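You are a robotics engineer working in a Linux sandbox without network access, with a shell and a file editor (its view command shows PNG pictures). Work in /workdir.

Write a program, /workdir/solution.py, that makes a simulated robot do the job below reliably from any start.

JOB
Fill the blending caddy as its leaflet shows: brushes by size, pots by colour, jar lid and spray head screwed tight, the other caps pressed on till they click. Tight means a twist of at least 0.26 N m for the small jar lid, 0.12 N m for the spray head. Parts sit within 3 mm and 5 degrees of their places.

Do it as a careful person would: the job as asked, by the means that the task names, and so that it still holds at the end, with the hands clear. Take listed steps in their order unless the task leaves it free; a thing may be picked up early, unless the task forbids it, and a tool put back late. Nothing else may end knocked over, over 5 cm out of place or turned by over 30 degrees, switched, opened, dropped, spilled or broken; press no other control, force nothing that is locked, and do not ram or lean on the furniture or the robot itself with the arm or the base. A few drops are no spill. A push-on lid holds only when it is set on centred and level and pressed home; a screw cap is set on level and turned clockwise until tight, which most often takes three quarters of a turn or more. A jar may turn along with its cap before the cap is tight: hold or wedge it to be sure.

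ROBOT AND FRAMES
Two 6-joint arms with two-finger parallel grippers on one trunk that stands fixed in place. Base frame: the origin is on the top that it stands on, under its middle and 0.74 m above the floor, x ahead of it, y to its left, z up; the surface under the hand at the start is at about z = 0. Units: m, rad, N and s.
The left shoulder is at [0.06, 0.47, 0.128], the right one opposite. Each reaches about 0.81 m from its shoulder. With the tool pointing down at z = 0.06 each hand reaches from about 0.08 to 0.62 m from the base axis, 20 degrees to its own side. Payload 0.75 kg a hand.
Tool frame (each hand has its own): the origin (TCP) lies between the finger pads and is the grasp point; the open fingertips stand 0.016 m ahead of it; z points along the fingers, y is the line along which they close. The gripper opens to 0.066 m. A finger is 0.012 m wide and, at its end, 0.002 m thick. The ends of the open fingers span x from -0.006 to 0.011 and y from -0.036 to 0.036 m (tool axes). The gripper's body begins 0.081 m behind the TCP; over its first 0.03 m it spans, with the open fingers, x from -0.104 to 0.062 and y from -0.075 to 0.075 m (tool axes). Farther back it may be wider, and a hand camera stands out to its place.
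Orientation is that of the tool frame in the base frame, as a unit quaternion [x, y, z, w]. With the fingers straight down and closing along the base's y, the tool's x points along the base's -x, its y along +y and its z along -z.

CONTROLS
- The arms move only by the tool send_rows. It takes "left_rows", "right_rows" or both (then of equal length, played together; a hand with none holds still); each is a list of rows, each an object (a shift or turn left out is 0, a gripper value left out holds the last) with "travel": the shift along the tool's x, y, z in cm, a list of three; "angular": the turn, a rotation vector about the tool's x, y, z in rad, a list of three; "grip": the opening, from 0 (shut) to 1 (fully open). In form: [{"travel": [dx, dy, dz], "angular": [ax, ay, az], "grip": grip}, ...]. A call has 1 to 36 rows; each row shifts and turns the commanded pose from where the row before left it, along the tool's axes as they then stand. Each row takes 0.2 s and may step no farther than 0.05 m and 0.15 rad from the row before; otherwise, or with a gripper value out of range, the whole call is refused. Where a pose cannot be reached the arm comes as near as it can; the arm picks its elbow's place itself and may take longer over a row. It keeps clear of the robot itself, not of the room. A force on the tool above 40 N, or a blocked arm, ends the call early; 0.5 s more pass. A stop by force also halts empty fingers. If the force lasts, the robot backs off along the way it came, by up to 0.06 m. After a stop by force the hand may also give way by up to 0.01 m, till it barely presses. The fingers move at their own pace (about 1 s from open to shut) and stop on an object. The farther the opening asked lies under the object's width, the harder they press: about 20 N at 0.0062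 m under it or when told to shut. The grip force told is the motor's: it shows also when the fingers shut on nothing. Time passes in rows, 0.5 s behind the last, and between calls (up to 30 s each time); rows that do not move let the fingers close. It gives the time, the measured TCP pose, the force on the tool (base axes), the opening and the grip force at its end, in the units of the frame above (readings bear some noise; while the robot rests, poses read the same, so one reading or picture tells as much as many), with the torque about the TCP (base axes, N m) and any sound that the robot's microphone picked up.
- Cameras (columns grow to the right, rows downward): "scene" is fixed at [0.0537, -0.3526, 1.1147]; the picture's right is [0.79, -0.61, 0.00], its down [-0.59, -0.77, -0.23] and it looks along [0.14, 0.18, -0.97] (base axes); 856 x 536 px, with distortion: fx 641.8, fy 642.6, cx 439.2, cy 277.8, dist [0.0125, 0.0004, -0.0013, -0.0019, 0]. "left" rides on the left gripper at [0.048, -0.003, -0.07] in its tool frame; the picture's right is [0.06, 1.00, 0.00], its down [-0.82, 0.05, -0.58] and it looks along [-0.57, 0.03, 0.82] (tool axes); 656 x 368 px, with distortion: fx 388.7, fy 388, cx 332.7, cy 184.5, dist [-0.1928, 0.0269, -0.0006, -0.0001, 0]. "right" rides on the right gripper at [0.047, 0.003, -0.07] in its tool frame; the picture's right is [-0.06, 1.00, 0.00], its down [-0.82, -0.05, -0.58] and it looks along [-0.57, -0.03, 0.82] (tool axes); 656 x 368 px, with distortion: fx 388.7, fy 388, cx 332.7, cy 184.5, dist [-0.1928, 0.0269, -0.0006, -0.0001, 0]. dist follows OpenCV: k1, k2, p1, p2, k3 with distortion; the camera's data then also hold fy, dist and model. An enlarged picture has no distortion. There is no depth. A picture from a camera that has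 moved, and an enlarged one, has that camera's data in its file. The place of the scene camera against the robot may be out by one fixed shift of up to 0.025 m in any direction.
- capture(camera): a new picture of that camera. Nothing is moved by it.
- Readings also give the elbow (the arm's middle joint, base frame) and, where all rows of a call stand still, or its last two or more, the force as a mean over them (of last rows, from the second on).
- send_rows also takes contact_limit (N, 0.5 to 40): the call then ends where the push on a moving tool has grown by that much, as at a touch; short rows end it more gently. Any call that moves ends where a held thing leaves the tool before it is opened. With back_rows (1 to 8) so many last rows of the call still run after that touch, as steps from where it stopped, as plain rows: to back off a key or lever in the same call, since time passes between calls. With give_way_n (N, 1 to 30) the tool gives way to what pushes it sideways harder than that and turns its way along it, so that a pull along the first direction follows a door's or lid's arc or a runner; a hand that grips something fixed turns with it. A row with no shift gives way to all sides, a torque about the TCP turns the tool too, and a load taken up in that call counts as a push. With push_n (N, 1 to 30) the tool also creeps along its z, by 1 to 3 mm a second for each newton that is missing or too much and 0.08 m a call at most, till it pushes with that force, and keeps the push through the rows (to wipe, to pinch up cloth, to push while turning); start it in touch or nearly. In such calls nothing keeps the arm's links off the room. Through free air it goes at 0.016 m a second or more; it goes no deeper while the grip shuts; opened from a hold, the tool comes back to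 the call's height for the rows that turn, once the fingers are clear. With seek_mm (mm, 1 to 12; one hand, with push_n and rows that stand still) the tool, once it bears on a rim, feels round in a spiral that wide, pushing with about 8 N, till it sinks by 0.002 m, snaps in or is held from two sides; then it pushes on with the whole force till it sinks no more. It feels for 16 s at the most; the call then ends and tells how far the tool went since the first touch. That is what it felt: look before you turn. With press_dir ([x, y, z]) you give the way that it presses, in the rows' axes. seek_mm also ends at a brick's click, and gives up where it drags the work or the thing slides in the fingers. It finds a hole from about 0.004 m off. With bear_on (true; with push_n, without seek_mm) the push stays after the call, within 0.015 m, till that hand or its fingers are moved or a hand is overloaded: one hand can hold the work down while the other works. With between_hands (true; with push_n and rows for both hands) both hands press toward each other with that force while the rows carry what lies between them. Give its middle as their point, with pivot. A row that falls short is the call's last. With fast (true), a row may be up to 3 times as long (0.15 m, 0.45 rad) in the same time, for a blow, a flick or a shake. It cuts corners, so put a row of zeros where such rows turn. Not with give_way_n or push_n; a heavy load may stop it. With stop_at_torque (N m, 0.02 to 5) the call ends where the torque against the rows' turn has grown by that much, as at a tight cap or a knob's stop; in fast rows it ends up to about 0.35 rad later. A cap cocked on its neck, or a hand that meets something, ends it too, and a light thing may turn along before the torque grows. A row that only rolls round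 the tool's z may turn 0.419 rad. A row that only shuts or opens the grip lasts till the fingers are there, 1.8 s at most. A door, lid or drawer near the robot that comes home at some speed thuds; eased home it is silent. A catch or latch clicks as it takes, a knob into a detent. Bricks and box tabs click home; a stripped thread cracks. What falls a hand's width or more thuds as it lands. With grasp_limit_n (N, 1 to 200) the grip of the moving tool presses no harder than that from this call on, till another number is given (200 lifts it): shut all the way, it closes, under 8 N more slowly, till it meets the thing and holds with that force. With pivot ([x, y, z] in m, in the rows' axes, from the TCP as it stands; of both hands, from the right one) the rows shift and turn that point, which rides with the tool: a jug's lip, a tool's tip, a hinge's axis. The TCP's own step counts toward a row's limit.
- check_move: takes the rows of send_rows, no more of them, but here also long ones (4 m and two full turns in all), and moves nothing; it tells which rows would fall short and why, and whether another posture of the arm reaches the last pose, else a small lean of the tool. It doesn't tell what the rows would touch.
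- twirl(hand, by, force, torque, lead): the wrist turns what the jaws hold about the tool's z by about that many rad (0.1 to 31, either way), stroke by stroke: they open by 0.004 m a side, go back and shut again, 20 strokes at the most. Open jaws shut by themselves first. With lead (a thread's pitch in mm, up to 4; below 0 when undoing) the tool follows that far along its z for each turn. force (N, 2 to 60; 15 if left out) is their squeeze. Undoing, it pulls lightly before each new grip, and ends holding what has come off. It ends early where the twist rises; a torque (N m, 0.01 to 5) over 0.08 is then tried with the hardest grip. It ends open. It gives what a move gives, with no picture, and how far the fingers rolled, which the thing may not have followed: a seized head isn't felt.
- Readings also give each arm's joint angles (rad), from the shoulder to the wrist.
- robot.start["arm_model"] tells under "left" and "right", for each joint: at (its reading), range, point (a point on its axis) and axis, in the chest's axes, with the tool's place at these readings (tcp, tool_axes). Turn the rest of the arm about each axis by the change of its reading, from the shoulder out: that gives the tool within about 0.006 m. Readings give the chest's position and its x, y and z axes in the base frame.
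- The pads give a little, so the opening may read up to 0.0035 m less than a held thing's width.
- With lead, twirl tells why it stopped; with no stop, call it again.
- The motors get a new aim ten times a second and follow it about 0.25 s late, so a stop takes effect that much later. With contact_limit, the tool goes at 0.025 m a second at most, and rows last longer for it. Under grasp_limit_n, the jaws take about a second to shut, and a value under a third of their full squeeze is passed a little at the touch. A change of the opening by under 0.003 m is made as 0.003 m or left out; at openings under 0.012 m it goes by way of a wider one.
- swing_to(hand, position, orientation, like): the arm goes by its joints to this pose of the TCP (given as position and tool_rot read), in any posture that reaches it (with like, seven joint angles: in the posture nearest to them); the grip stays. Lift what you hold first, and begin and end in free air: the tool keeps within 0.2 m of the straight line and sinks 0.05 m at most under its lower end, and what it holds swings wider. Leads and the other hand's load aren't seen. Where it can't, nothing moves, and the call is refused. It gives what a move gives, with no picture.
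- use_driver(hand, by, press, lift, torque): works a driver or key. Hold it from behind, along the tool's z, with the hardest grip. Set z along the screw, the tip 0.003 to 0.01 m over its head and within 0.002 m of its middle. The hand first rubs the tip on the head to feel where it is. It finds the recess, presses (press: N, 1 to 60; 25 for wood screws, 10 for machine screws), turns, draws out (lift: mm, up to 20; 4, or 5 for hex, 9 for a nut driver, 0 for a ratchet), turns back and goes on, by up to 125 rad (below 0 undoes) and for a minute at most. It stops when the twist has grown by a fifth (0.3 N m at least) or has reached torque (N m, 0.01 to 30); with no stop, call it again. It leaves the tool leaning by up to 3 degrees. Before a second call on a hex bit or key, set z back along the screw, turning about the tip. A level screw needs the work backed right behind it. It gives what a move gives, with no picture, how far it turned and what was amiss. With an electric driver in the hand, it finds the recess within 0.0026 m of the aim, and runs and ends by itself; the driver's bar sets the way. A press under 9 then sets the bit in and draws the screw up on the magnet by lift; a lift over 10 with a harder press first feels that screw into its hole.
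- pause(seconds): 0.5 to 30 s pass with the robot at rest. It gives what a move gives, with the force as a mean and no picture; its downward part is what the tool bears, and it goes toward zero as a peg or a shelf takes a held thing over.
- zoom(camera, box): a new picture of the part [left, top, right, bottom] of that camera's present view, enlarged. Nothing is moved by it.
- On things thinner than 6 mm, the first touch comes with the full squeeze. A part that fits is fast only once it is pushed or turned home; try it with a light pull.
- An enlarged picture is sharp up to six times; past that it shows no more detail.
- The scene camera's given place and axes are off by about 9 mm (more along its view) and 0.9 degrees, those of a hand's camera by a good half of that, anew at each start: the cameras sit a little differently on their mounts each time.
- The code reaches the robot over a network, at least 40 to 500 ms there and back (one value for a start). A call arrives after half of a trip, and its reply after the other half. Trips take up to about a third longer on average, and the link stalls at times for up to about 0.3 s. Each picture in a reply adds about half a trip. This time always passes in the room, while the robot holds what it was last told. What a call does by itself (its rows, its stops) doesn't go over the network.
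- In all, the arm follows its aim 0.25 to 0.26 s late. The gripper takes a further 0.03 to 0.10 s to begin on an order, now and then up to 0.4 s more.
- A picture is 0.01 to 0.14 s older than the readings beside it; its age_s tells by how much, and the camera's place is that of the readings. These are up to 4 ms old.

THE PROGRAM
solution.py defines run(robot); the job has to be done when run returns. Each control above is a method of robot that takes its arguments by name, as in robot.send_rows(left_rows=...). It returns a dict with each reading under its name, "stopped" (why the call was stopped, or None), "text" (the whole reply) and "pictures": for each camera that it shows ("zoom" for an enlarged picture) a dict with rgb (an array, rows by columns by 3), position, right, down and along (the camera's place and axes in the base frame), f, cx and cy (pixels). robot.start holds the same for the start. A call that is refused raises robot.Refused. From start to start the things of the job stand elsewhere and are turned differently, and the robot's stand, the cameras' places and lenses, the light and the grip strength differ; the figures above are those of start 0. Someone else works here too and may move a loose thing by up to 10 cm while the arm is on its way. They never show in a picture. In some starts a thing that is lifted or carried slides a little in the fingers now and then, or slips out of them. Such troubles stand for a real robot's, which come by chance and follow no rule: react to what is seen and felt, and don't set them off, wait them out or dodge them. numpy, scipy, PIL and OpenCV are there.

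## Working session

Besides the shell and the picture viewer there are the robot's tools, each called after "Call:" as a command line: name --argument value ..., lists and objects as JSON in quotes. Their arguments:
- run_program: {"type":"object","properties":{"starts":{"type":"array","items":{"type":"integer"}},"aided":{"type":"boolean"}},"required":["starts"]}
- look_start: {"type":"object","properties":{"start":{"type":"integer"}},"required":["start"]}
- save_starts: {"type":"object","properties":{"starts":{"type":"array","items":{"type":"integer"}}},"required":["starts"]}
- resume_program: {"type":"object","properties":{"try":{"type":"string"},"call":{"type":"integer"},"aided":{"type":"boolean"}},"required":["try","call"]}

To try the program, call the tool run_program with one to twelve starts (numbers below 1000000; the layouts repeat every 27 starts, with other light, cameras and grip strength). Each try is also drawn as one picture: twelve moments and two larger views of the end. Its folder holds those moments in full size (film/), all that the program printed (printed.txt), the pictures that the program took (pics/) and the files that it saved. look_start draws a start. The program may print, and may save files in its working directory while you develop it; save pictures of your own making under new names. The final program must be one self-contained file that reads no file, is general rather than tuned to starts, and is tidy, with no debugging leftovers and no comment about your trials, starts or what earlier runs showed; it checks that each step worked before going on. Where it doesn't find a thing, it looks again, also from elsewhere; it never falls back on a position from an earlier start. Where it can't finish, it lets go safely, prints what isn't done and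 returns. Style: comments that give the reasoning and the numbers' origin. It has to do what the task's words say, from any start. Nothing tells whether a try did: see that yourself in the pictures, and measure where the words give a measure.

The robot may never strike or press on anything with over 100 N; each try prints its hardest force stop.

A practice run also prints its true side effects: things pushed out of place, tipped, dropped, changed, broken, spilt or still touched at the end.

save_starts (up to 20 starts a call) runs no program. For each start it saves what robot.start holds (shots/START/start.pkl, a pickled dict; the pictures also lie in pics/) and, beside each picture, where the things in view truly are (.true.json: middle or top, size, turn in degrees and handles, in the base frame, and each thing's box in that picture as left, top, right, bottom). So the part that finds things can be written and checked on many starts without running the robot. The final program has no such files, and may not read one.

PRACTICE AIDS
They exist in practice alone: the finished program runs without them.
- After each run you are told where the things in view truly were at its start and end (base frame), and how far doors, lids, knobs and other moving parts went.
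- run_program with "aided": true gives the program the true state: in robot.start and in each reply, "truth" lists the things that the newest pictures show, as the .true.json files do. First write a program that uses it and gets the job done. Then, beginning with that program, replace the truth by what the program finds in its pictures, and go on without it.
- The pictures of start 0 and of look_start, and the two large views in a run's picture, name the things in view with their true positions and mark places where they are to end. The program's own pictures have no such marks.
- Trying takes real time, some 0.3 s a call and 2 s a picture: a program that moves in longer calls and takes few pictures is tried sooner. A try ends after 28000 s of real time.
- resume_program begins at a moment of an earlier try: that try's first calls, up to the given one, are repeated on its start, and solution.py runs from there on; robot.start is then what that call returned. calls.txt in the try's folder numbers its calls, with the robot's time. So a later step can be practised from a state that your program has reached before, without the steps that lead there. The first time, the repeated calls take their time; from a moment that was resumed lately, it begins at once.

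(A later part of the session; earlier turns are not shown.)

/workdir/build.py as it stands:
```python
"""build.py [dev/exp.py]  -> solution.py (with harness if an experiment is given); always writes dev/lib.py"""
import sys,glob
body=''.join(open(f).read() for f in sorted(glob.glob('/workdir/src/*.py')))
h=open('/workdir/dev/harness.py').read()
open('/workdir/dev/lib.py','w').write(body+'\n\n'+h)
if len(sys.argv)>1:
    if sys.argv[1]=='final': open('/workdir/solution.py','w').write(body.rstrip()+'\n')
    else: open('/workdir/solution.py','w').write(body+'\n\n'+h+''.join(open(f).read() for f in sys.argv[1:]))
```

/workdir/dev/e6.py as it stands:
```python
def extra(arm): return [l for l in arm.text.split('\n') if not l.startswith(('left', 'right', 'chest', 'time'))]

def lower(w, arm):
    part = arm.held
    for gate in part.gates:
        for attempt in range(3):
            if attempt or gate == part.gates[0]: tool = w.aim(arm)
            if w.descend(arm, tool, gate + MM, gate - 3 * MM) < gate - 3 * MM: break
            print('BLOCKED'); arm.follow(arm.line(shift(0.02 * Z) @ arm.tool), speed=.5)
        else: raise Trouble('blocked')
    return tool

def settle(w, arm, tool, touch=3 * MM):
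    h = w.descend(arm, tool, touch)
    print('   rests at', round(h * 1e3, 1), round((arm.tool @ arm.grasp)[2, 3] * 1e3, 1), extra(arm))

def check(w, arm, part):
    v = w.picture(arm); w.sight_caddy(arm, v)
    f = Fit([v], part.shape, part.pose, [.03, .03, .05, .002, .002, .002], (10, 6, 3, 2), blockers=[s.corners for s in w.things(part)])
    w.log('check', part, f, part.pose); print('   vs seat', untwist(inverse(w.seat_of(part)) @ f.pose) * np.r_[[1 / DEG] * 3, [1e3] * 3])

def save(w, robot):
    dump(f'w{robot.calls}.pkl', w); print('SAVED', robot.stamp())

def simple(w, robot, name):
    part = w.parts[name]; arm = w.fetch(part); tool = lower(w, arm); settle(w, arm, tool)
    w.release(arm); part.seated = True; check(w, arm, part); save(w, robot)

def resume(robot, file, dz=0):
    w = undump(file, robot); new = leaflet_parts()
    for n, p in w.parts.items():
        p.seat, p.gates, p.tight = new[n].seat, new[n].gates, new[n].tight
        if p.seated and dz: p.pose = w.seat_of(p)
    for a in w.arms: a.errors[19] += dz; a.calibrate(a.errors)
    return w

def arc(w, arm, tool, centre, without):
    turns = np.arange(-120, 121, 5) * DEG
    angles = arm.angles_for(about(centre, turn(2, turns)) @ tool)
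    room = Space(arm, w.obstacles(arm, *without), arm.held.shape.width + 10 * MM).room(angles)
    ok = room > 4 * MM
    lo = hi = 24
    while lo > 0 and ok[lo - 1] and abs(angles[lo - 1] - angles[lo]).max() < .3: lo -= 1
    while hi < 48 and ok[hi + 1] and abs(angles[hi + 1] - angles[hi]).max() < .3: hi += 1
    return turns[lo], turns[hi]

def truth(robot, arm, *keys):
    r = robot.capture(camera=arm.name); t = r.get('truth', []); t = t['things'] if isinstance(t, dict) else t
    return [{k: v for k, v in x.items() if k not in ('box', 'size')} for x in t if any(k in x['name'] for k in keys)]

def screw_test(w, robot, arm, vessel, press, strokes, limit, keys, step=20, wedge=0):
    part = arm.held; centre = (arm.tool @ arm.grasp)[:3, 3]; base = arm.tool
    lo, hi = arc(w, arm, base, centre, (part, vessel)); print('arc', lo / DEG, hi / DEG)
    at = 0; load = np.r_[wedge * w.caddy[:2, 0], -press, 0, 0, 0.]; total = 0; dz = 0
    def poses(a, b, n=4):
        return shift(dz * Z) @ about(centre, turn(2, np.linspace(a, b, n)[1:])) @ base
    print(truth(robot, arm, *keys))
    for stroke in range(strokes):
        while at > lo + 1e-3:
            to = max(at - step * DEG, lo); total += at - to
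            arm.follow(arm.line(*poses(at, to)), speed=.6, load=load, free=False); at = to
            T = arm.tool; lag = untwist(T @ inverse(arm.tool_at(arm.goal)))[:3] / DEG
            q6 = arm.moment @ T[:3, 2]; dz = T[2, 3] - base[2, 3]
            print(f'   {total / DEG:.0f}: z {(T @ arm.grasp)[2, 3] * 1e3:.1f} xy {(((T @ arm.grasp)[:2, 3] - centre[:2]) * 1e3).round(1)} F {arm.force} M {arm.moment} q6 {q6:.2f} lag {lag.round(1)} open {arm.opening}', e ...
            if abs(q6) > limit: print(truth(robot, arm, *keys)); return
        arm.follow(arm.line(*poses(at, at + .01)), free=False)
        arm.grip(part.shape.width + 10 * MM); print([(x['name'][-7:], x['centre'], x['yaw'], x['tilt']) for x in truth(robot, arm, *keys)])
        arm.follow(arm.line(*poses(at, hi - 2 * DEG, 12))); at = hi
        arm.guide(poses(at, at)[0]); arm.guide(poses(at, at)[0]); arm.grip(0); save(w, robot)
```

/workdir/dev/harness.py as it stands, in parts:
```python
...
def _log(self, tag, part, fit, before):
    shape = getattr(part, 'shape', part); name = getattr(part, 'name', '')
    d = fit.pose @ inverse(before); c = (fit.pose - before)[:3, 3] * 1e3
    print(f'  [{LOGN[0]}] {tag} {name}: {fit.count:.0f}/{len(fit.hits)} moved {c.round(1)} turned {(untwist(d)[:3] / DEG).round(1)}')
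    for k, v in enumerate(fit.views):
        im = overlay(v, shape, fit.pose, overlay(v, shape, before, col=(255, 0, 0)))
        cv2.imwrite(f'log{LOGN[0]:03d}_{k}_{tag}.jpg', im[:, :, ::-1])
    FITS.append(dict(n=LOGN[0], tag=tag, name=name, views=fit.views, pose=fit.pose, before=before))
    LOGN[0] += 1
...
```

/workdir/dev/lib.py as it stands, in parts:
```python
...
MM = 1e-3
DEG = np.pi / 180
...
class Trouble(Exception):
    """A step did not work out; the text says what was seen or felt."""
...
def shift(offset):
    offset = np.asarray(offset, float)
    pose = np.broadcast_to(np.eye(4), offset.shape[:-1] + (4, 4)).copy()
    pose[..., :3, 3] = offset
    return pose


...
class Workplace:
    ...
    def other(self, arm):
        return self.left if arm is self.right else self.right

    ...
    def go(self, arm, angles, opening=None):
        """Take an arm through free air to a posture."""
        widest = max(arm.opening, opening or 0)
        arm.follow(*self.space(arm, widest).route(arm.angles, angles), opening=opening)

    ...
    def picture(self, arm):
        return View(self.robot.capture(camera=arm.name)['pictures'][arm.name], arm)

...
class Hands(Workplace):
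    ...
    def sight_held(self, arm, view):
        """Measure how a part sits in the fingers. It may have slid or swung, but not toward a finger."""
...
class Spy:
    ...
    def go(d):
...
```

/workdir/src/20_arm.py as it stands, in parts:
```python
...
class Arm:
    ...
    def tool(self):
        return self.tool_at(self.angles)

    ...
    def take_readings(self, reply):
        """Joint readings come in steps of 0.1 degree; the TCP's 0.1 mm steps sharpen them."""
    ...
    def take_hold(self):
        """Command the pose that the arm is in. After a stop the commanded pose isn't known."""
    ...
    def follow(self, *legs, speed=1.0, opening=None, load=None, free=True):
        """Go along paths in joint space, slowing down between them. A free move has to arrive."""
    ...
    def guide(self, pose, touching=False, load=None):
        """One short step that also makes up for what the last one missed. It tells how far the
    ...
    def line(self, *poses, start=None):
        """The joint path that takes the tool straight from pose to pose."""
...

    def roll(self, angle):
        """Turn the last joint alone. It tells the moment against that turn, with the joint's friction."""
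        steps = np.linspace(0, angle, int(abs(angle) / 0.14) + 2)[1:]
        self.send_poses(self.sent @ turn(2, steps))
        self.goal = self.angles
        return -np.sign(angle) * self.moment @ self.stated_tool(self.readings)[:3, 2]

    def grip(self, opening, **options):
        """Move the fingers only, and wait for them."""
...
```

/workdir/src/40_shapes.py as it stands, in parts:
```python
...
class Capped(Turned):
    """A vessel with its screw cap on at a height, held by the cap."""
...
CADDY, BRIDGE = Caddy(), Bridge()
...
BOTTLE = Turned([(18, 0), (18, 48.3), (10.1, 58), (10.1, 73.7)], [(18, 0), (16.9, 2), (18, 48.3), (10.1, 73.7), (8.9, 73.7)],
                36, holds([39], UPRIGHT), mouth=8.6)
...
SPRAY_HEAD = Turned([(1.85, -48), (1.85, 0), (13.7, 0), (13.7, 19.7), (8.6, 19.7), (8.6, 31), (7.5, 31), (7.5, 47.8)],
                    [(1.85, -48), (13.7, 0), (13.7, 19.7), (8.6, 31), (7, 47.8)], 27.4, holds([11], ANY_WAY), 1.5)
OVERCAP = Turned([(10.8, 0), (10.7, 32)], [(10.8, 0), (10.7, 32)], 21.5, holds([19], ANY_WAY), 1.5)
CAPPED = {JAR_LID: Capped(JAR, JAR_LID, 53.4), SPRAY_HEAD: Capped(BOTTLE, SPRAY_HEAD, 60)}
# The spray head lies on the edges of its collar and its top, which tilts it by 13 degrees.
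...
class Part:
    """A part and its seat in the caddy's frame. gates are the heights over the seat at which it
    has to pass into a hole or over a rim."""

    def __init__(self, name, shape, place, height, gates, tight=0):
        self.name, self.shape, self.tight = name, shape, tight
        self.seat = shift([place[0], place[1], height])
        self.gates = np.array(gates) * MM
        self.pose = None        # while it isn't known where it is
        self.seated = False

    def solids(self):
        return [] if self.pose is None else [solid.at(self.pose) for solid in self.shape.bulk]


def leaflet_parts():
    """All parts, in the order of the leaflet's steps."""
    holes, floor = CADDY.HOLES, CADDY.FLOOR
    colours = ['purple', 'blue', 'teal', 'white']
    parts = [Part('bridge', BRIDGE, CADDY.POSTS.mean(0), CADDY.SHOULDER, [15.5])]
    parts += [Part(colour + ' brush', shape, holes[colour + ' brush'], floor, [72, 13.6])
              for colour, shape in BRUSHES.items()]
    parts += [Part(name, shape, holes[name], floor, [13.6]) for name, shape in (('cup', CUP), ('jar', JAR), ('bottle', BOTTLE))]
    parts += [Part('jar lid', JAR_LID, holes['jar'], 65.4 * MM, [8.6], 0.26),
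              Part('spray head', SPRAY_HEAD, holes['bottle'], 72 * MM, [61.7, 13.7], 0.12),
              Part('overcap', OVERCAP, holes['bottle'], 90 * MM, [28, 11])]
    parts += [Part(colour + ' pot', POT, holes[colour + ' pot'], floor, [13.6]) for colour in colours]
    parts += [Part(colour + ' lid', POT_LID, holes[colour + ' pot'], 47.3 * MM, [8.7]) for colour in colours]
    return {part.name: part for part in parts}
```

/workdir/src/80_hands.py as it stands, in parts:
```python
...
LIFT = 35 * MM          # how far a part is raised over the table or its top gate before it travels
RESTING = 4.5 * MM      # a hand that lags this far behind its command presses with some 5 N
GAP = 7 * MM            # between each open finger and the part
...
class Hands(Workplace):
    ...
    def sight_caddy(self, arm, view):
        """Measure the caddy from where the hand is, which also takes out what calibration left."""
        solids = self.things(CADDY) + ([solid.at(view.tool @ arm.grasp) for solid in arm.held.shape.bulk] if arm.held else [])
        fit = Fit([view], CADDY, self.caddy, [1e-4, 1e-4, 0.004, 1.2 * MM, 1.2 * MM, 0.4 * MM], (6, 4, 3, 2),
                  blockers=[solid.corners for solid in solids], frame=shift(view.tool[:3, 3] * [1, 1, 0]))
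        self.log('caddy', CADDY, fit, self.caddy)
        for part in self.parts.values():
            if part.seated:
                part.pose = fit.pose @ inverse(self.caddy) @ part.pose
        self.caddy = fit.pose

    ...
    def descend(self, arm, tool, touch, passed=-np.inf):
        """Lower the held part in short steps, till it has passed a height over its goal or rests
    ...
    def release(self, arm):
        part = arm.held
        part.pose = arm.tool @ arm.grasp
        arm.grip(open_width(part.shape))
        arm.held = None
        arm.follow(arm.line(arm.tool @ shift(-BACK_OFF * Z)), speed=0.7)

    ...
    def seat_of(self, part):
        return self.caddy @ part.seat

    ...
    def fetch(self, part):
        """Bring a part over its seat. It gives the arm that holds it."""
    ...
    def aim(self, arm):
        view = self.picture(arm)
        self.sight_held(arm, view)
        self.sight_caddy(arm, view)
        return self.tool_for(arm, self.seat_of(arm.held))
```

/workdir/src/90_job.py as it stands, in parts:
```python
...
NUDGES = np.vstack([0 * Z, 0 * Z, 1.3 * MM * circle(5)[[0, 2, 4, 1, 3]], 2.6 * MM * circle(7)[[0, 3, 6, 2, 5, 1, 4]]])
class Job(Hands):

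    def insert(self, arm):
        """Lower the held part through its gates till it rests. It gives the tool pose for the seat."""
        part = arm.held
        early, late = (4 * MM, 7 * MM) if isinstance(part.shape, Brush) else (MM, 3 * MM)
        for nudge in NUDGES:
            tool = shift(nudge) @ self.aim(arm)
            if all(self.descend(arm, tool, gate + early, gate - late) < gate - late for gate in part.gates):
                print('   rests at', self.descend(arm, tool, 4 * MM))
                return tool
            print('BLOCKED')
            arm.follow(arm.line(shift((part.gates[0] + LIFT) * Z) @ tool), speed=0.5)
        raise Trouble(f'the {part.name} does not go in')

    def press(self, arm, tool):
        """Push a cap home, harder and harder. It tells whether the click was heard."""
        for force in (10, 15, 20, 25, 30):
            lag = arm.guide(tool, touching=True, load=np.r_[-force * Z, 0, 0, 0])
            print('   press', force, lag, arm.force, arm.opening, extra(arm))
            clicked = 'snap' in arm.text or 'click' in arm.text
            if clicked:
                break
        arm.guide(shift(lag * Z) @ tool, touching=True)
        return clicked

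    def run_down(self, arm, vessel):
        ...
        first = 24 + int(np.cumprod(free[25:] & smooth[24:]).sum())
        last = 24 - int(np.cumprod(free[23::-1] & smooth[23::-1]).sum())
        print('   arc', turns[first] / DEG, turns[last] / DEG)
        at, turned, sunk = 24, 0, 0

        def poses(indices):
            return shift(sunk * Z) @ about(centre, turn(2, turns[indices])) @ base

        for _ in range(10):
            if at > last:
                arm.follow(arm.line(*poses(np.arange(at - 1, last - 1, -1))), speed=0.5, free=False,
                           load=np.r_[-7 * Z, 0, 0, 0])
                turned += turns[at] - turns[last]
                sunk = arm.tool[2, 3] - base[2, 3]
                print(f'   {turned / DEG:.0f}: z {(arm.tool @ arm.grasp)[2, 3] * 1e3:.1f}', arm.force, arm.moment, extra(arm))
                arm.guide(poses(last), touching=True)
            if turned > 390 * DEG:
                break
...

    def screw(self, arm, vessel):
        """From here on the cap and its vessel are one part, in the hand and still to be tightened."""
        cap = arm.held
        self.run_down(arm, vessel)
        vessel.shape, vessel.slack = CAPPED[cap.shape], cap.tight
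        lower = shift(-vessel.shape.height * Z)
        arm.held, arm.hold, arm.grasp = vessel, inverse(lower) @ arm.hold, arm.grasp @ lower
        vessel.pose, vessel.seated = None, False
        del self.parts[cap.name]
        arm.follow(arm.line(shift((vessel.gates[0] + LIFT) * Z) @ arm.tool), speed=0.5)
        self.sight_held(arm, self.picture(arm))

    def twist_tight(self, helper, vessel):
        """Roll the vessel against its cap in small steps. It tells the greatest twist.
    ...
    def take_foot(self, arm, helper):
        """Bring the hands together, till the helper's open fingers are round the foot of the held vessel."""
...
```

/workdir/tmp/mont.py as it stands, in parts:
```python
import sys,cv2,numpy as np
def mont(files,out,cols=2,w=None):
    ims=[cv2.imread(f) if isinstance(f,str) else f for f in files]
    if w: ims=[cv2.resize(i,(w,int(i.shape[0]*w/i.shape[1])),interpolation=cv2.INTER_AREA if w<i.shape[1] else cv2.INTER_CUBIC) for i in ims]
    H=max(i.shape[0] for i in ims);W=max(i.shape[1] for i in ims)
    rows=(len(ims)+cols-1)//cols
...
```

View /workdir/tmp/m.png

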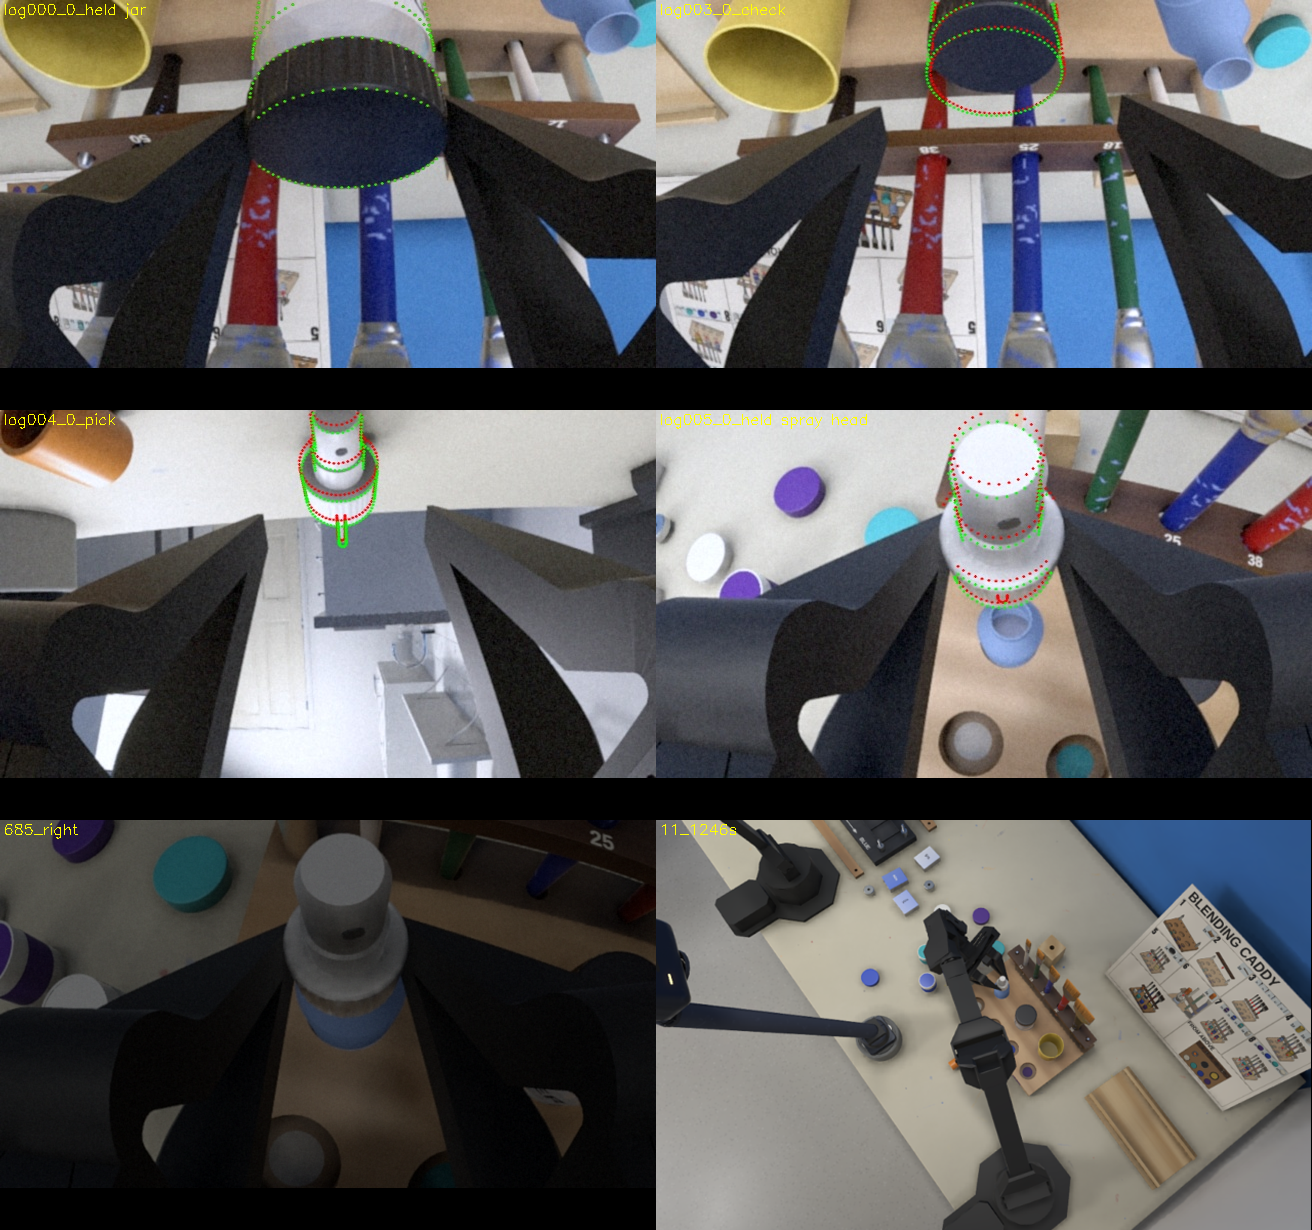

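```bash
cd /workdir; sed -n '572,590p;612,622p' runs/034_start0/calls.txt | cut -c1-120; cat > dev/e10.py <<'E'
def seek(arm, push=8, mm=4):
    down = arm.tool[:3, :3].T @ -Z; before = arm.tool
    r = arm.robot.send_rows(**{arm.name + '_rows': [{}] * 2}, push_n=push, seek_mm=mm, press_dir=down.tolist())
    arm.take_readings(r); arm.text = r['text']; arm.sent = None
    print('seek', r['time'], r['stopped'], extra(arm), (arm.tool - before)[:3, 3] * 1e3, arm.force)
    arm.take_hold(); print((arm.tool - before)[:3, 3] * 1e3, arm.force)
def run(robot):
    robot = Spy(robot, 583); w = resume(robot, '/workdir/runs/032_start0/w570.pkl'); P = w.parts
    try:
        arm = w.right; arm.take_readings(robot.start); print(robot.start['time'], arm.opening, (arm.tool @ arm.grasp)[:3, 3]); arm.sent = None
        seek(arm); w.sight_held(arm, w.picture(arm)); print((arm.tool @ arm.grasp))
    except Exception: traceback.print_exc()
E
python3 build.py dev/e6.py dev/e10.py
```

```text
572 1115.0 s send_rows
573 1116.2 s send_rows
574 1117.5 s send_rows
575 1118.7 s send_rows
576 1120.0 s send_rows
577 1121.1 s send_rows
578 1122.4 s send_rows
579 1123.5 s send_rows
580 1124.7 s send_rows
581 1125.9 s send_rows
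582 1127.1 s send_rows
583 1128.3 s send_rows
584 1129.9 s send_rows
585 1131.9 s send_rows
586 1132.3 s capture
587 1141.2 s send_rows
588 1141.7 s capture
589 1143.8 s send_rows
590 1145.0 s send_rows
612 1177.6 s send_rows
613 1178.8 s send_rows
614 1180.0 s send_rows
615 1181.3 s send_rows
616 1182.5 s send_rows
617 1183.7 s send_rows
618 1184.9 s send_rows
619 1185.5 s capture
620 1191.5 s send_rows
621 1192.7 s send_rows
622 1194.1 s send_rows
```

Call:
resume_program --try "034_start0" --call 583

```text
start 0: the program ran to its end; ended at 1142 s after 3 calls; force stops 0; side effects: kit jar lid is still touched; picture: runs/035_start0/film.png
truly, at the start (base frame, m): blending caddy middle [0.295, -0.17, 0.045], turned -90.0 degrees; white paint pot middle [0.265, 0.032, 0.022], turned -83.0 degrees; teal paint pot middle [0.208, 0.104, 0.022], turned -146.0 degrees; blue paint pot middle [0.17, 0.043, 0.022], turned -89.0 degrees; purple paint pot middle [0.282, 0.102, 0.022], turned -91.0 degrees; small mist bottle middle [0.459, 0.052, 0.037], turned -173.0 degrees; small retarder jar middle [0.407, 0.203, 0.031], turned -96.0 degrees; rinse cup middle [0.477, -0.259, 0.033], turned -83.0 degrees; brush bridge middle [0.345, -0.355, 0.005], turned 0.0 degrees; white blending brush middle [0.343, -0.514, 0.018], turned 88.0 degrees; green blending brush middle [0.348, -0.411, 0.019], turned 88.0 degrees; blue blending brush middle [0.341, -0.621, 0.02], turned 88.0 degrees; red blending brush middle [0.351, -0.465, 0.021], turned 88.0 degrees; black blending brush middle [0.349, -0.569, 0.021], turned 88.0 degrees; white pot lid middle [0.309, 0.18, 0.006], turned -82.0 degrees; teal pot lid middle [0.357, 0.02, 0.006], turned -90.0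 degrees
truly, at the end (base frame, m): blending caddy middle [0.295, -0.17, 0.045], turned -90.0 degrees; white paint pot middle [0.265, 0.032, 0.022], turned -83.0 degrees; teal paint pot middle [0.208, 0.104, 0.022], turned -146.0 degrees; blue paint pot middle [0.17, 0.043, 0.022], turned -89.0 degrees; purple paint pot middle [0.282, 0.102, 0.022], turned -91.0 degrees; small mist bottle middle [0.298, -0.081, 0.049], turned 112.0 degrees; small retarder jar middle [0.296, -0.172, 0.044], turned -171.0 degrees; rinse cup middle [0.298, -0.26, 0.045], turned -23.0 degrees; brush bridge middle [0.37, -0.17, 0.079], turned -90.0 degrees; white blending brush middle [0.368, -0.076, 0.116], turned 90.0 degrees; green blending brush middle [0.369, -0.112, 0.117], turned 90.0 degrees; blue blending brush middle [0.369, -0.157, 0.119], turned 89.0 degrees; red blending brush middle [0.37, -0.206, 0.122], turned 91.0 degrees; black blending brush middle [0.366, -0.26, 0.124], turned 90.0 degrees; white pot lid middle [0.309, 0.18, 0.006], turned -82.0 degrees; teal pot lid middle [0.357, 0.02, 0.006], turned -90.0 degrees
1128.3 0.0475 [ 0.2966 -0.1665  0.0216]
seek 1139.5 stopped in row 2 (right hand): it sank and bears again, or is held from two sides; the commanded pose is now the measured one ['the right tool went since the first touch: [-0.0027, -0.004, -0.0094]', 'stopped in row 2 (right hand): it sank and bears again, or is held from two sides; the commanded pose is now the measured one'] [-2.4411 -4.094  -9.7094] [1.1 0.3 0.8]
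[-2.4396 -4.0918 -9.6127] [-2.1 -3.7 -1.2]
  [0] held jar : 114/185 moved [ 0.7 -1.4  0.5] turned [-1.4 11.7  0.2]
[[ 0.9813 -0.0167  0.1918  0.296 ]
 [ 0.0163  0.9999  0.0036 -0.1702]
 [-0.1919 -0.0004  0.9814  0.0126]
 [ 0.      0.      0.      1.    ]]
```

```bash
cd /workdir
python3 - <<'E'
p='src/90_job.py'; s=open(p).read()
a=s.index("    def insert(self, arm):"); b=s.index("    def press(self")
s=s[:a]+'''    def insert(self, arm):
        """Lower the held part through its gates till it rests. It gives the tool pose for the seat."""
        part = arm.held
        slender = isinstance(part.shape, Brush)
        early, late = (4 * MM, 7 * MM) if slender else (MM, 3 * MM)
        for nudge in NUDGES:
            tool = shift(nudge) @ self.aim(arm)
            if all(self.descend(arm, tool, gate + early, gate - late) < gate - late for gate in part.gates[:-1]):
                height = self.descend(arm, tool, part.gates[-1] + early)
                print('   rests at', height)
                if part.rest < height < part.gates[-1] + 3 * MM and not slender:
                    # It is caught on the rim. Feeling round overshoots about as far as it had to go.
                    arm.seek()
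                    tool = shift((arm.tool - tool)[:3, 3] * [0.5, 0.5, 0]) @ tool
                    height = self.descend(arm, tool, arm.tool[2, 3] - tool[2, 3])
                    print('   rests now at', height)
                if height < part.rest:
                    return tool
            print('BLOCKED')
            arm.follow(arm.line(shift((part.gates[0] + LIFT) * Z) @ tool), speed=0.5)
        raise Trouble(f'the {part.name} does not go in')

'''+s[b:]
a=s.index("        for _ in range(10):\n            if at > last:"); b=s.index("    def screw(self")
s=s[:a]+'''        def regrip(index):
            arm.grip(cap.shape.width + 10 * MM)
            arm.follow(arm.line(*poses(np.linspace(last, index, index - last + 2).astype(int))))
            arm.guide(poses(index))
            arm.guide(poses(index))
            arm.grip(0)

        for _ in range(10):
            arm.follow(arm.line(*poses(np.arange(at, last - 1, -1))), speed=0.5, free=False, load=np.r_[-7 * Z, 0, 0, 0])
            turned += turns[at] - turns[last]
            sunk = arm.tool[2, 3] - base[2, 3]
            print(f'   {turned / DEG:.0f}: z {(arm.tool @ arm.grasp)[2, 3] * 1e3:.1f}', arm.force, arm.moment, extra(arm))
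            arm.guide(poses(last), touching=True)
            if turned > 330 * DEG:
                break
            at = first
            regrip(at)
        regrip(24)

'''+s[b:]
open(p,'w').write(s)
p='src/20_arm.py'; s=open(p).read()
s=s.replace('''    def roll(self, angle):''','''    def seek(self):
        """Let the tool feel round for a hole in a small spiral, pressing down lightly."""
        down = -self.tool[2, :3]
        reply = self.robot.send_rows(**{self.name + '_rows': [{}, {}]}, push_n=8, seek_mm=3, press_dir=down.tolist())
        print('   seek', reply['stopped'], [l for l in reply['text'].split('\\n') if 'went' in l or 'heard' in l])
        self.take_readings(reply)
        self.text, self.sent, self.goal = reply['text'], None, self.angles

    def roll(self, angle):''')
open(p,'w').write(s)
p='src/40_shapes.py'; s=open(p).read()
s=s.replace('''    has to pass into a hole or over a rim."""

    def __init__(self, name, shape, place, height, gates, tight=0):''','''    has to pass into a hole or over a rim. Once in, it comes to rest no higher than rest."""

    def __init__(self, name, shape, place, height, gates, rest=3.5, tight=0):''')
s=s.replace("        self.gates = np.array(gates) * MM\n","        self.gates, self.rest = np.array(gates) * MM, rest * MM\n")
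s=s.replace("floor, [72, 13.6])","floor, [72, 13.6], 7)").replace("65.4 * MM, [8.6], 0.26)","65.4 * MM, [8.6], 5.5, 0.26)")
s=s.replace("72 * MM, [61.7, 13.7], 0.12)","74.5 * MM, [59.5, 11.5], 5.5, 0.12)").replace("90 * MM, [28, 11])","94.2 * MM, [28, 11.3], 7)").replace("47.3 * MM, [8.7])","47.3 * MM, [8.7], 5.5)")
s=s.replace("Capped(BOTTLE, SPRAY_HEAD, 60)","Capped(BOTTLE, SPRAY_HEAD, 62.5)")
open(p,'w').write(s)
p='src/80_hands.py'; s=open(p).read()
s=s.replace("RESTING = 4.5 * MM      # a hand that lags this far behind its command presses with some 5 N","RESTING = 3.3 * MM      # a hand that lags this far behind its command presses with some 5 N")
s=s.replace('''        self.log('caddy', CADDY, fit, self.caddy)
''','''        self.log('caddy', CADDY, fit, self.caddy)
        if fit.count < 35:
            return
''')
open(p,'w').write(s)
p='dev/e6.py'; s=open(p).read()
s=s.replace("p.seat, p.gates, p.tight = new[n].seat, new[n].gates, new[n].tight","p.seat, p.gates, p.tight, p.rest = new[n].seat, new[n].gates, new[n].tight, new[n].rest")
s=s[:s.index("def arc(w")]+s[s.index("def truth("):s.index("def screw_test")]
s=s[:s.index("def lower(w")]+s[s.index("def check(w"):]
s=s.replace("tool = lower(w, arm); settle(w, arm, tool)\n    w.release(arm); part.seated = True; check","tool = w.insert(arm)\n    if 'lid' in name or 'cap' in name: print('CLICK', w.press(arm, tool))\n    w.release(arm); part.seated = True; part.pose = w.seat_of(part); check")
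open(p,'w').write(s)
E
cat > dev/e9.py <<'E'
def run(robot):
    robot = Spy(robot, 586); w = resume(robot, '/workdir/runs/034_start0/w586.pkl'); P = w.parts
    try:
        head = P['spray head']; arm = w.fetch(head); w.insert(arm); save(w, robot)
        w.screw(arm, P['bottle']); save(w, robot)
        w.take_foot(arm, w.other(arm)); save(w, robot)
        P['bottle'].slack = .5; w.twist_tight(w.other(arm), P['bottle']); w.picture(w.other(arm))
    except Exception: traceback.print_exc()
    save(w, robot)
E
python3 build.py dev/e6.py dev/e9.py
```

```text
(no output)
```

Call:
resume_program --try "034_start0" --call 586

```text
start 0: the program ran to its end; ended at 1589 s after 293 calls; force stops 0; side effects: kit bottle is still touched; kit pump is still touched; picture: runs/036_start0/film.png
truly, at the start (base frame, m): blending caddy middle [0.295, -0.17, 0.045], turned -90.0 degrees; white paint pot middle [0.265, 0.032, 0.022], turned -83.0 degrees; teal paint pot middle [0.208, 0.104, 0.022], turned -146.0 degrees; blue paint pot middle [0.17, 0.043, 0.022], turned -89.0 degrees; purple paint pot middle [0.282, 0.102, 0.022], turned -91.0 degrees; small mist bottle middle [0.459, 0.052, 0.037], turned -173.0 degrees; small retarder jar middle [0.407, 0.203, 0.031], turned -96.0 degrees; rinse cup middle [0.477, -0.259, 0.033], turned -83.0 degrees; brush bridge middle [0.345, -0.355, 0.005], turned 0.0 degrees; white blending brush middle [0.343, -0.514, 0.018], turned 88.0 degrees; green blending brush middle [0.348, -0.411, 0.019], turned 88.0 degrees; blue blending brush middle [0.341, -0.621, 0.02], turned 88.0 degrees; red blending brush middle [0.351, -0.465, 0.021], turned 88.0 degrees; black blending brush middle [0.349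, -0.569, 0.021], turned 88.0 degrees; white pot lid middle [0.309, 0.18, 0.006], turned -82.0 degrees; teal pot lid middle [0.357, 0.02, 0.006], turned -90.0 degrees
truly, at the end (base frame, m): blending caddy middle [0.295, -0.17, 0.045], turned -90.0 degrees; white paint pot middle [0.265, 0.032, 0.022], turned -83.0 degrees; teal paint pot middle [0.208, 0.104, 0.022], turned -146.0 degrees; blue paint pot middle [0.17, 0.043, 0.022], turned -89.0 degrees; purple paint pot middle [0.282, 0.102, 0.022], turned -91.0 degrees; small mist bottle middle [0.336, -0.078, 0.283], turned -88.0 degrees; small retarder jar middle [0.297, -0.17, 0.043], turned -166.0 degrees; rinse cup middle [0.298, -0.26, 0.045], turned -23.0 degrees; brush bridge middle [0.37, -0.17, 0.079], turned -90.0 degrees; white blending brush middle [0.368, -0.076, 0.116], turned 90.0 degrees; green blending brush middle [0.369, -0.112, 0.117], turned 90.0 degrees; blue blending brush middle [0.369, -0.157, 0.119], turned 89.0 degrees; red blending brush middle [0.37, -0.206, 0.122], turned 91.0 degrees; black blending brush middle [0.366, -0.259, 0.124], turned 90.0 degrees; white pot lid middle [0.309, 0.18, 0.006], turned -82.0 degrees; teal pot lid middle [0.357, 0.02, 0.006], turned -90.0 degrees
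.08 0.0345 []
   twist 0.13 0.0343 []
   twist 0.12 0.0343 []
   twist 0.18 0.0343 []
   twist 0.24 0.0343 []
   twist 0.27 0.0343 []
   twist 0.32 0.0343 []
   twist 0.13 0.0343 []
   twist 0.15 0.0343 []
   twist 0.16 0.0343 []
   twist 0.14 0.0345 []
   twist 0.16 0.0345 []
   twist 0.18 0.0345 []
   twist 0.29 0.0345 []
   twist 0.33 0.0345 []
   twist 0.34 0.0348 []
   twist 0.19 0.0348 []
   twist 0.16 0.0348 []
   twist 0.16 0.0348 []
   twist 0.13 0.0348 []
   twist 0.16 0.0348 []
   twist 0.21 0.0348 []
   twist 0.27 0.0348 []
   twist 0.31 0.035 []
   twist 0.25 0.035 []
   twist 0.13 0.035 []
   twist 0.13 0.035 []
   twist 0.11 0.035 []
   twist 0.11 0.035 []
   twist 0.12 0.035 []
   twist 0.18 0.035 []
   twist 0.19 0.035 []
   twist 0.25 0.035 []
   twist 0.29 0.035 []
   twist 0.23 0.035 []
   twist 0.19 0.035 []
   twist 0.19 0.035 []
   twist 0.24 0.0352 []
   twist 0.28 0.0352 []
   twist 0.31 0.0352 []
   twist 0.31 0.0354 []
   twist 0.31 0.0354 []
   twist 0.26 0.0354 []
   twist 0.29 0.0354 []
   twist 0.21 0.0352 []
   twist 0.20 0.035 []
   twist 0.39 0.035 []
   twist 0.34 0.035 []
   twist 0.40 0.035 []
   twist 0.29 0.035 []
   twist 0.41 0.035 []
   twist 0.45 0.035 []
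   twist 0.42 0.035 []
   twist 0.35 0.0352 []
   twist 0.44 0.0352 []
   twist 0.35 0.0352 []
   twist 0.30 0.0354 []
   twist 0.28 0.0352 []
   twist 0.25 0.035 []
   twist 0.17 0.0348 []
   twist 0.35 0.0343 []
   twist 0.44 0.0341 []
   twist 0.44 0.0341 []
   twist 0.36 0.0341 []
   twist 0.38 0.0341 []
   twist 0.44 0.0341 []
   twist 0.47 0.0343 []
   twist 0.49 0.0345 []
   twist 0.44 0.035 []
   twist 0.42 0.0352 []
   twist 0.41 0.0354 []
   twist 0.35 0.0354 []
   twist 0.22 0.0352 []
   twist 0.24 0.035 []
   twist 0.34 0.035 []
   twist 0.39 0.035 []
   twist 0.43 0.035 []
   twist 0.44 0.035 []
   twist 0.26 0.0354 []
   twist 0.24 0.0352 []
   twist 0.16 0.0352 []
   twist 0.08 0.0348 []
   twist 0.28 0.0343 []
   twist 0.42 0.0341 []
   twist 0.38 0.0341 []
   twist 0.33 0.0341 []
   twist 0.38 0.0341 []
   twist 0.48 0.0341 []
   twist 0.38 0.0341 []
   twist 0.39 0.0341 []
   twist 0.39 0.0341 []
   twist 0.33 0.0341 []
   twist 0.43 0.0341 []
   twist 0.39 0.0341 []
   twist 0.49 0.0341 []
   twist 0.34 0.0343 []
   twist 0.31 0.0343 []
   twist 0.30 0.0343 []
   twist 0.38 0.0343 []
   twist 0.37 0.0343 []
   twist 0.39 0.0343 []
   twist 0.36 0.0343 []
   twist 0.50 0.0343 []
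   twist 0.45 0.0343 []
SAVED [c879 p6 sim 1588 real 417 wait 413]
```

```bash
cd /workdir/runs/036_start0; cut -c1-200 printed.txt | head -40
```

```text
fetch spray head right lean -50.0
  [0] pick spray head: 159/216 moved [-3.8  0.   2.1] turned [0.  1.3 0. ]
   closed 0.0255 [0.42   0.3386 0.6785]
  [1] held spray head : 68/140 moved [-0.9 -0.7 -1.1] turned [-0.1 -0.5 -0. ]
  [2] caddy : 56/56 moved [-0.1 -1.3 -0.1] turned [ 0. -0.  0.]
   at 66.5: lag 0.1 [ 1.5338 -0.2701] [0.6 3.7 0.7]
   at 64.5: lag 0.2 [ 1.4185 -1.3175] [0.8 0.5 3.3]
   at 62.5: lag -0.7 [0.6358 0.2228] [-0.4 -2.1  0.4]
   at 60.5: lag 0.6 [-0.0197 -0.0381] [1.2 0.7 2.2]
   at 58.5: lag 0.1 [ 0.3902 -0.0728] [0.9 1.3 4.4]
   at 56.5: lag 0.3 [ 0.1995 -0.2565] [-1.2 -5.6  0.5]
   at 54.5: lag -0.2 [-0.8243  0.4333] [-0.7 -1.2  3.1]
   at 18.5: lag -1.6 [-0.7148  0.4206] [ 0.6  5.9 -0.1]
   at 16.5: lag 0.0 [-0.8136  0.2679] [-2.7 -8.1 -1. ]
   at 14.5: lag 0.1 [ 0.345  -0.7378] [-1.  -1.5  2.2]
   at 12.5: lag 0.4 [ 0.7805 -0.3433] [0.3 0.9 3. ]
   at 10.5: lag 0.6 [0.3298 0.6512] [0.6 2.1 2.6]
   at 8.5: lag 1.0 [-0.0396  0.4155] [-0.9  1.1  3.5]
   at 6.5: lag 1.1 [ 0.2155 -0.6067] [-0.1  0.4  4.2]
   at 4.5: lag 1.5 [-0.1338  0.8708] [-2.7 -6.5  1.9]
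   at 2.5: lag 3.3 [0.6156 0.075 ] [-0.5 -3.5  4.8]
   rests at 0.005827802660102757
   seek None ['the right tool went since the first touch: [-0.0005, 0.0001, -0.0011]']
   at 3.7: lag 2.2 [ 0.6189 -0.2951] [-0.1 -0.1 -2.4]
   at 1.7: lag 4.3 [0.0002 0.4162] [-0.3  0.9  5.6]
   rests now at 0.005997072718944566
BLOCKED
  [3] held spray head : 91/143 moved [-1.  -0.1  3.3] turned [-1.1  1.9 -0.2]
  [4] caddy : 58/58 moved [-0.1  0.  -0.1] turned [-0. -0. -0.]
   at 66.5: lag 0.3 [-0.176   0.2603] [-0.9  0.4  4.4]
   at 64.5: lag -0.0 [0.8432 0.1331] [2.  0.  2.8]
   at 62.5: lag -1.1 [-0.8228 -0.3646] [0.4 4.6 0.9]
   at 60.5: lag 0.2 [0.2343 0.0353] [-1.4 -3.5  2. ]
   at 58.5: lag 0.1 [-0.3259  0.6105] [-1.3 -0.2  3.2]
   at 56.5: lag -0.6 [-0.9194 -0.4285] [-0.9  1.7  4.3]
   at 18.5: lag -1.7 [-1.3953  0.0744] [1.  5.5 0. ]
   at 16.5: lag 0.9 [-0.2705 -0.8954] [-1.1 -3.4  1.5]
   at 14.5: lag 1.1 [-0.2205  0.8875] [-1.8 -2.   3.3]
   at 12.5: lag -0.0 [-0.402   0.3344] [-0.4  1.2  2.8]
   at 10.5: lag -1.0 [ 0.1916 -1.6025] [-1.6 -6.4  1.5]
```

```bash
cd /workdir/runs/036_start0; grep -v '^   at ' printed.txt | cut -c1-200 | grep -v twist | tail -32;  grep twist printed.txt | awk '{printf "%s ", $2}' | cut -c1-700; grep -c heard printed.txt; python3 ../../tmp/mont.py ../../tmp/m.png 2 656 log003_0*.jpg $(ls log*held\ bottle*.jpg) $(ls log*foot*.jpg) $(ls pics/*.png | tail -1)
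```

```text
fetch spray head right lean -50.0
  [0] pick spray head: 159/216 moved [-3.8  0.   2.1] turned [0.  1.3 0. ]
   closed 0.0255 [0.42   0.3386 0.6785]
  [1] held spray head : 68/140 moved [-0.9 -0.7 -1.1] turned [-0.1 -0.5 -0. ]
  [2] caddy : 56/56 moved [-0.1 -1.3 -0.1] turned [ 0. -0.  0.]
   rests at 0.005827802660102757
   seek None ['the right tool went since the first touch: [-0.0005, 0.0001, -0.0011]']
   rests now at 0.005997072718944566
BLOCKED
  [3] held spray head : 91/143 moved [-1.  -0.1  3.3] turned [-1.1  1.9 -0.2]
  [4] caddy : 58/58 moved [-0.1  0.  -0.1] turned [-0. -0. -0.]
   rests at 0.008900079301563488
   seek stopped in row 2 (right hand): it sank and bears again, or is held from two sides; the commanded pose is now the measured one ['the right tool went since the first touch: [0.0, -0.0008, -0.011
   rests now at -0.002785801315586516
SAVED [c644 p3 sim 1239 real 94 wait 92]
   arc 29.999999999999996 -85.0
   85: z 71.1 [ -4.7 -16.7   3.9] [-0.06 -0.05  0.14] []
   200: z 70.1 [ -5.4 -16.2   4. ] [-0.03  0.03  0.13] []
   315: z 69.3 [ -5.  -16.5   3.2] [0.01 0.01 0.14] []
   430: z 68.1 [ -4.5 -15.4   3.9] [ 0.01 -0.02  0.12] []
  [5] held bottle : 132/179 moved [-0.4 -0.7  2.4] turned [-0.5  0.7  0. ]
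SAVED [c674 p4 sim 1314 real 155 wait 152]
  [6] foot bottle: 69/101 moved [-0.4 -8.6  3.1] turned [-2.9  0.3 -3.6]
SAVED [c681 p5 sim 1332 real 171 wait 168]
SAVED [c879 p6 sim 1588 real 417 wait 413]
0.08 0.07 0.05 -0.00 0.05 0.07 0.05 0.04 0.08 0.05 0.07 0.07 0.11 0.05 0.04 0.05 0.04 0.05 0.08 0.07 0.14 0.01 0.03 0.07 0.03 0.05 0.04 0.14 0.14 0.14 0.10 0.11 0.08 0.07 0.05 0.11 0.09 0.20 0.17 0.10 0.10 0.07 0.11 0.06 0.09 0.11 0.19 0.25 0.11 0.10 0.08 0.08 0.13 0.12 0.18 0.24 0.27 0.32 0.13 0.15 0.16 0.14 0.16 0.18 0.29 0.33 0.34 0.19 0.16 0.16 0.13 0.16 0.21 0.27 0.31 0.25 0.13 0.13 0.11 0.11 0.12 0.18 0.19 0.25 0.29 0.23 0.19 0.19 0.24 0.28 0.31 0.31 0.31 0.26 0.29 0.21 0.20 0.39 0.34 0.40 0.29 0.41 0.45 0.42 0.35 0.44 0.35 0.30 0.28 0.25 0.17 0.35 0.44 0.44 0.36 0.38 0.44 0.47 0.49 0.44 0.42 0.41 0.35 0.22 0.24 0.34 0.39 0.43 0.44 0.26 0.24 0.16 0.08 0.28 0.42 0.38 0.33 0.38 0.48 0.38
0[ WARN:0@0.024] global loadsave.cpp:275 findDecoder imread_('log005_0_held'): can't open/read file: check file path/integrity
[ WARN:0@0.024] global loadsave.cpp:275 findDecoder imread_('bottle.jpg'): can't open/read file: check file path/integrity
Traceback (most recent call last):
  File "/workdir/runs/036_start0/../../tmp/mont.py", line 14, in <module>
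    mont(sys.argv[4:],sys.argv[1],int(sys.argv[2]),int(sys.argv[3]) or None)
    ~~~~^^^^^^^^^^^^^^^^^^^^^^^^^^^^^^^^^^^^^^^^^^^^^^^^^^^^^^^^^^^^^^^^^^^^
  File "/workdir/runs/036_start0/../../tmp/mont.py", line 4, in mont
    if w: ims=[cv2.resize(i,(w,int(i.shape[0]*w/i.shape[1])),interpolation=cv2.INTER_AREA if w<i.shape[1] else cv2.INTER_CUBIC) for i in ims]
                                   ^^^^^^^
AttributeError: 'NoneType' object has no attribute 'shape'
```

View /workdir/tmp/m.png

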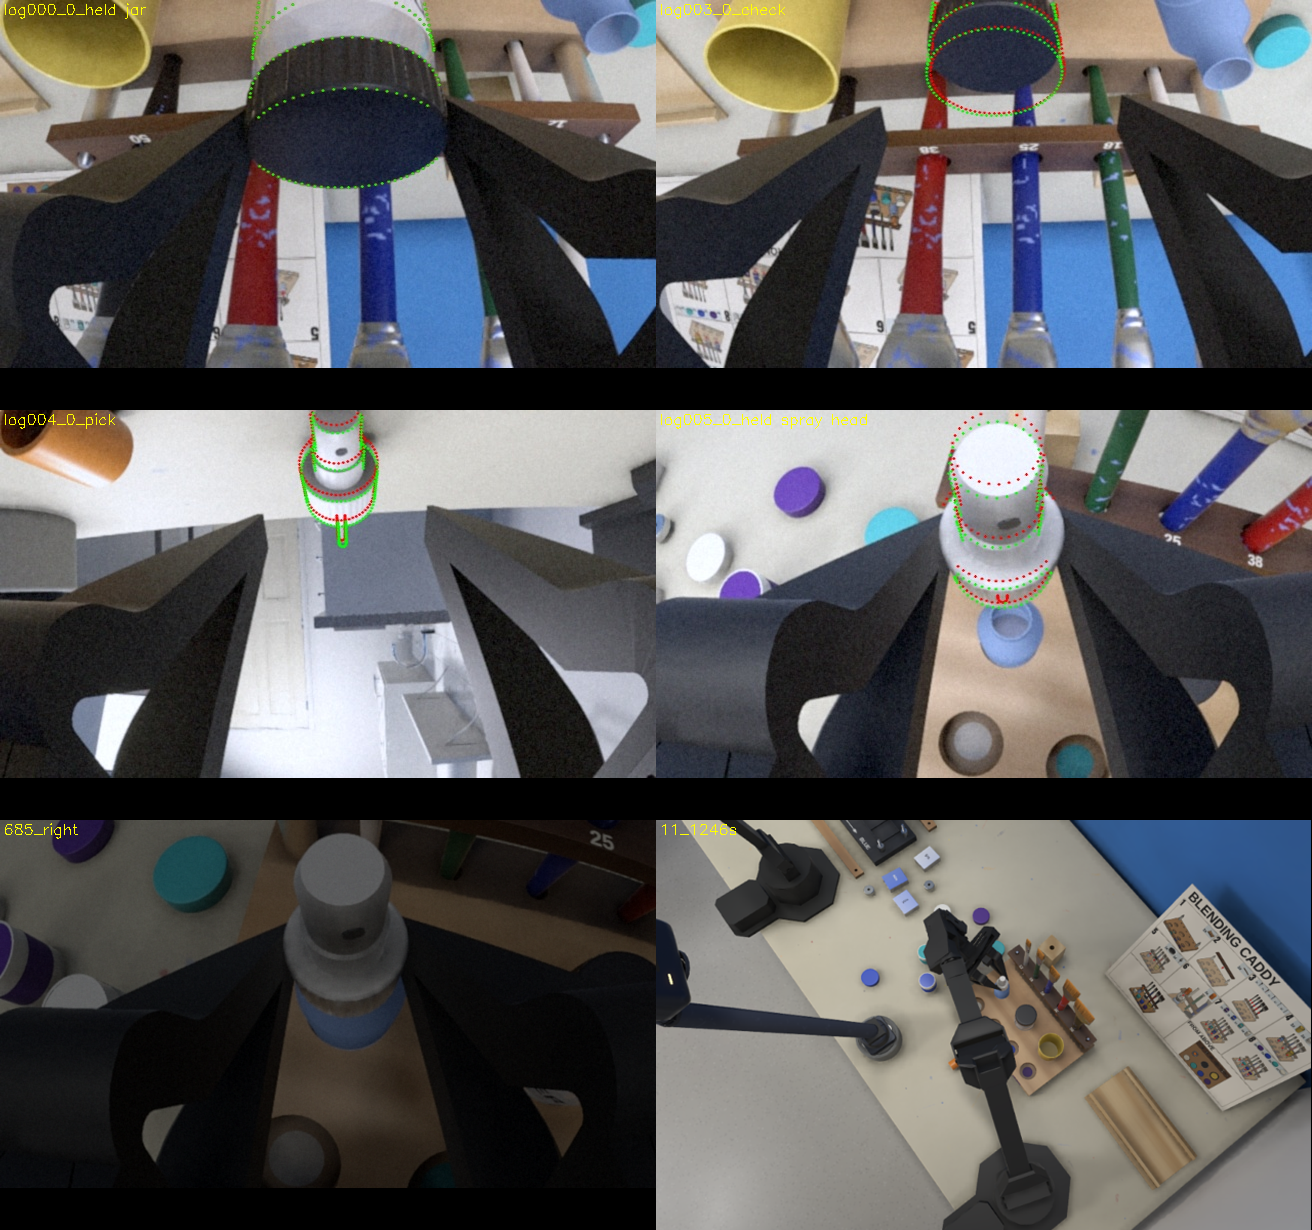

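```bash
cd /workdir; sed -i "s/cv2.imwrite(f'log{LOGN\[0\]:03d}_{k}_{tag}.jpg'/cv2.imwrite(f'log{LOGN[0]:03d}_{k}_{tag.split()[0]}.jpg'/" dev/harness.py; cd runs/036_start0;  python3 ../../tmp/mont.py ../../tmp/m.png 2 656 log003_0*.jpg log005_0*.jpg log006_0*.jpg $(ls pics/*.png | tail -1)
```

```text
(no output)
```

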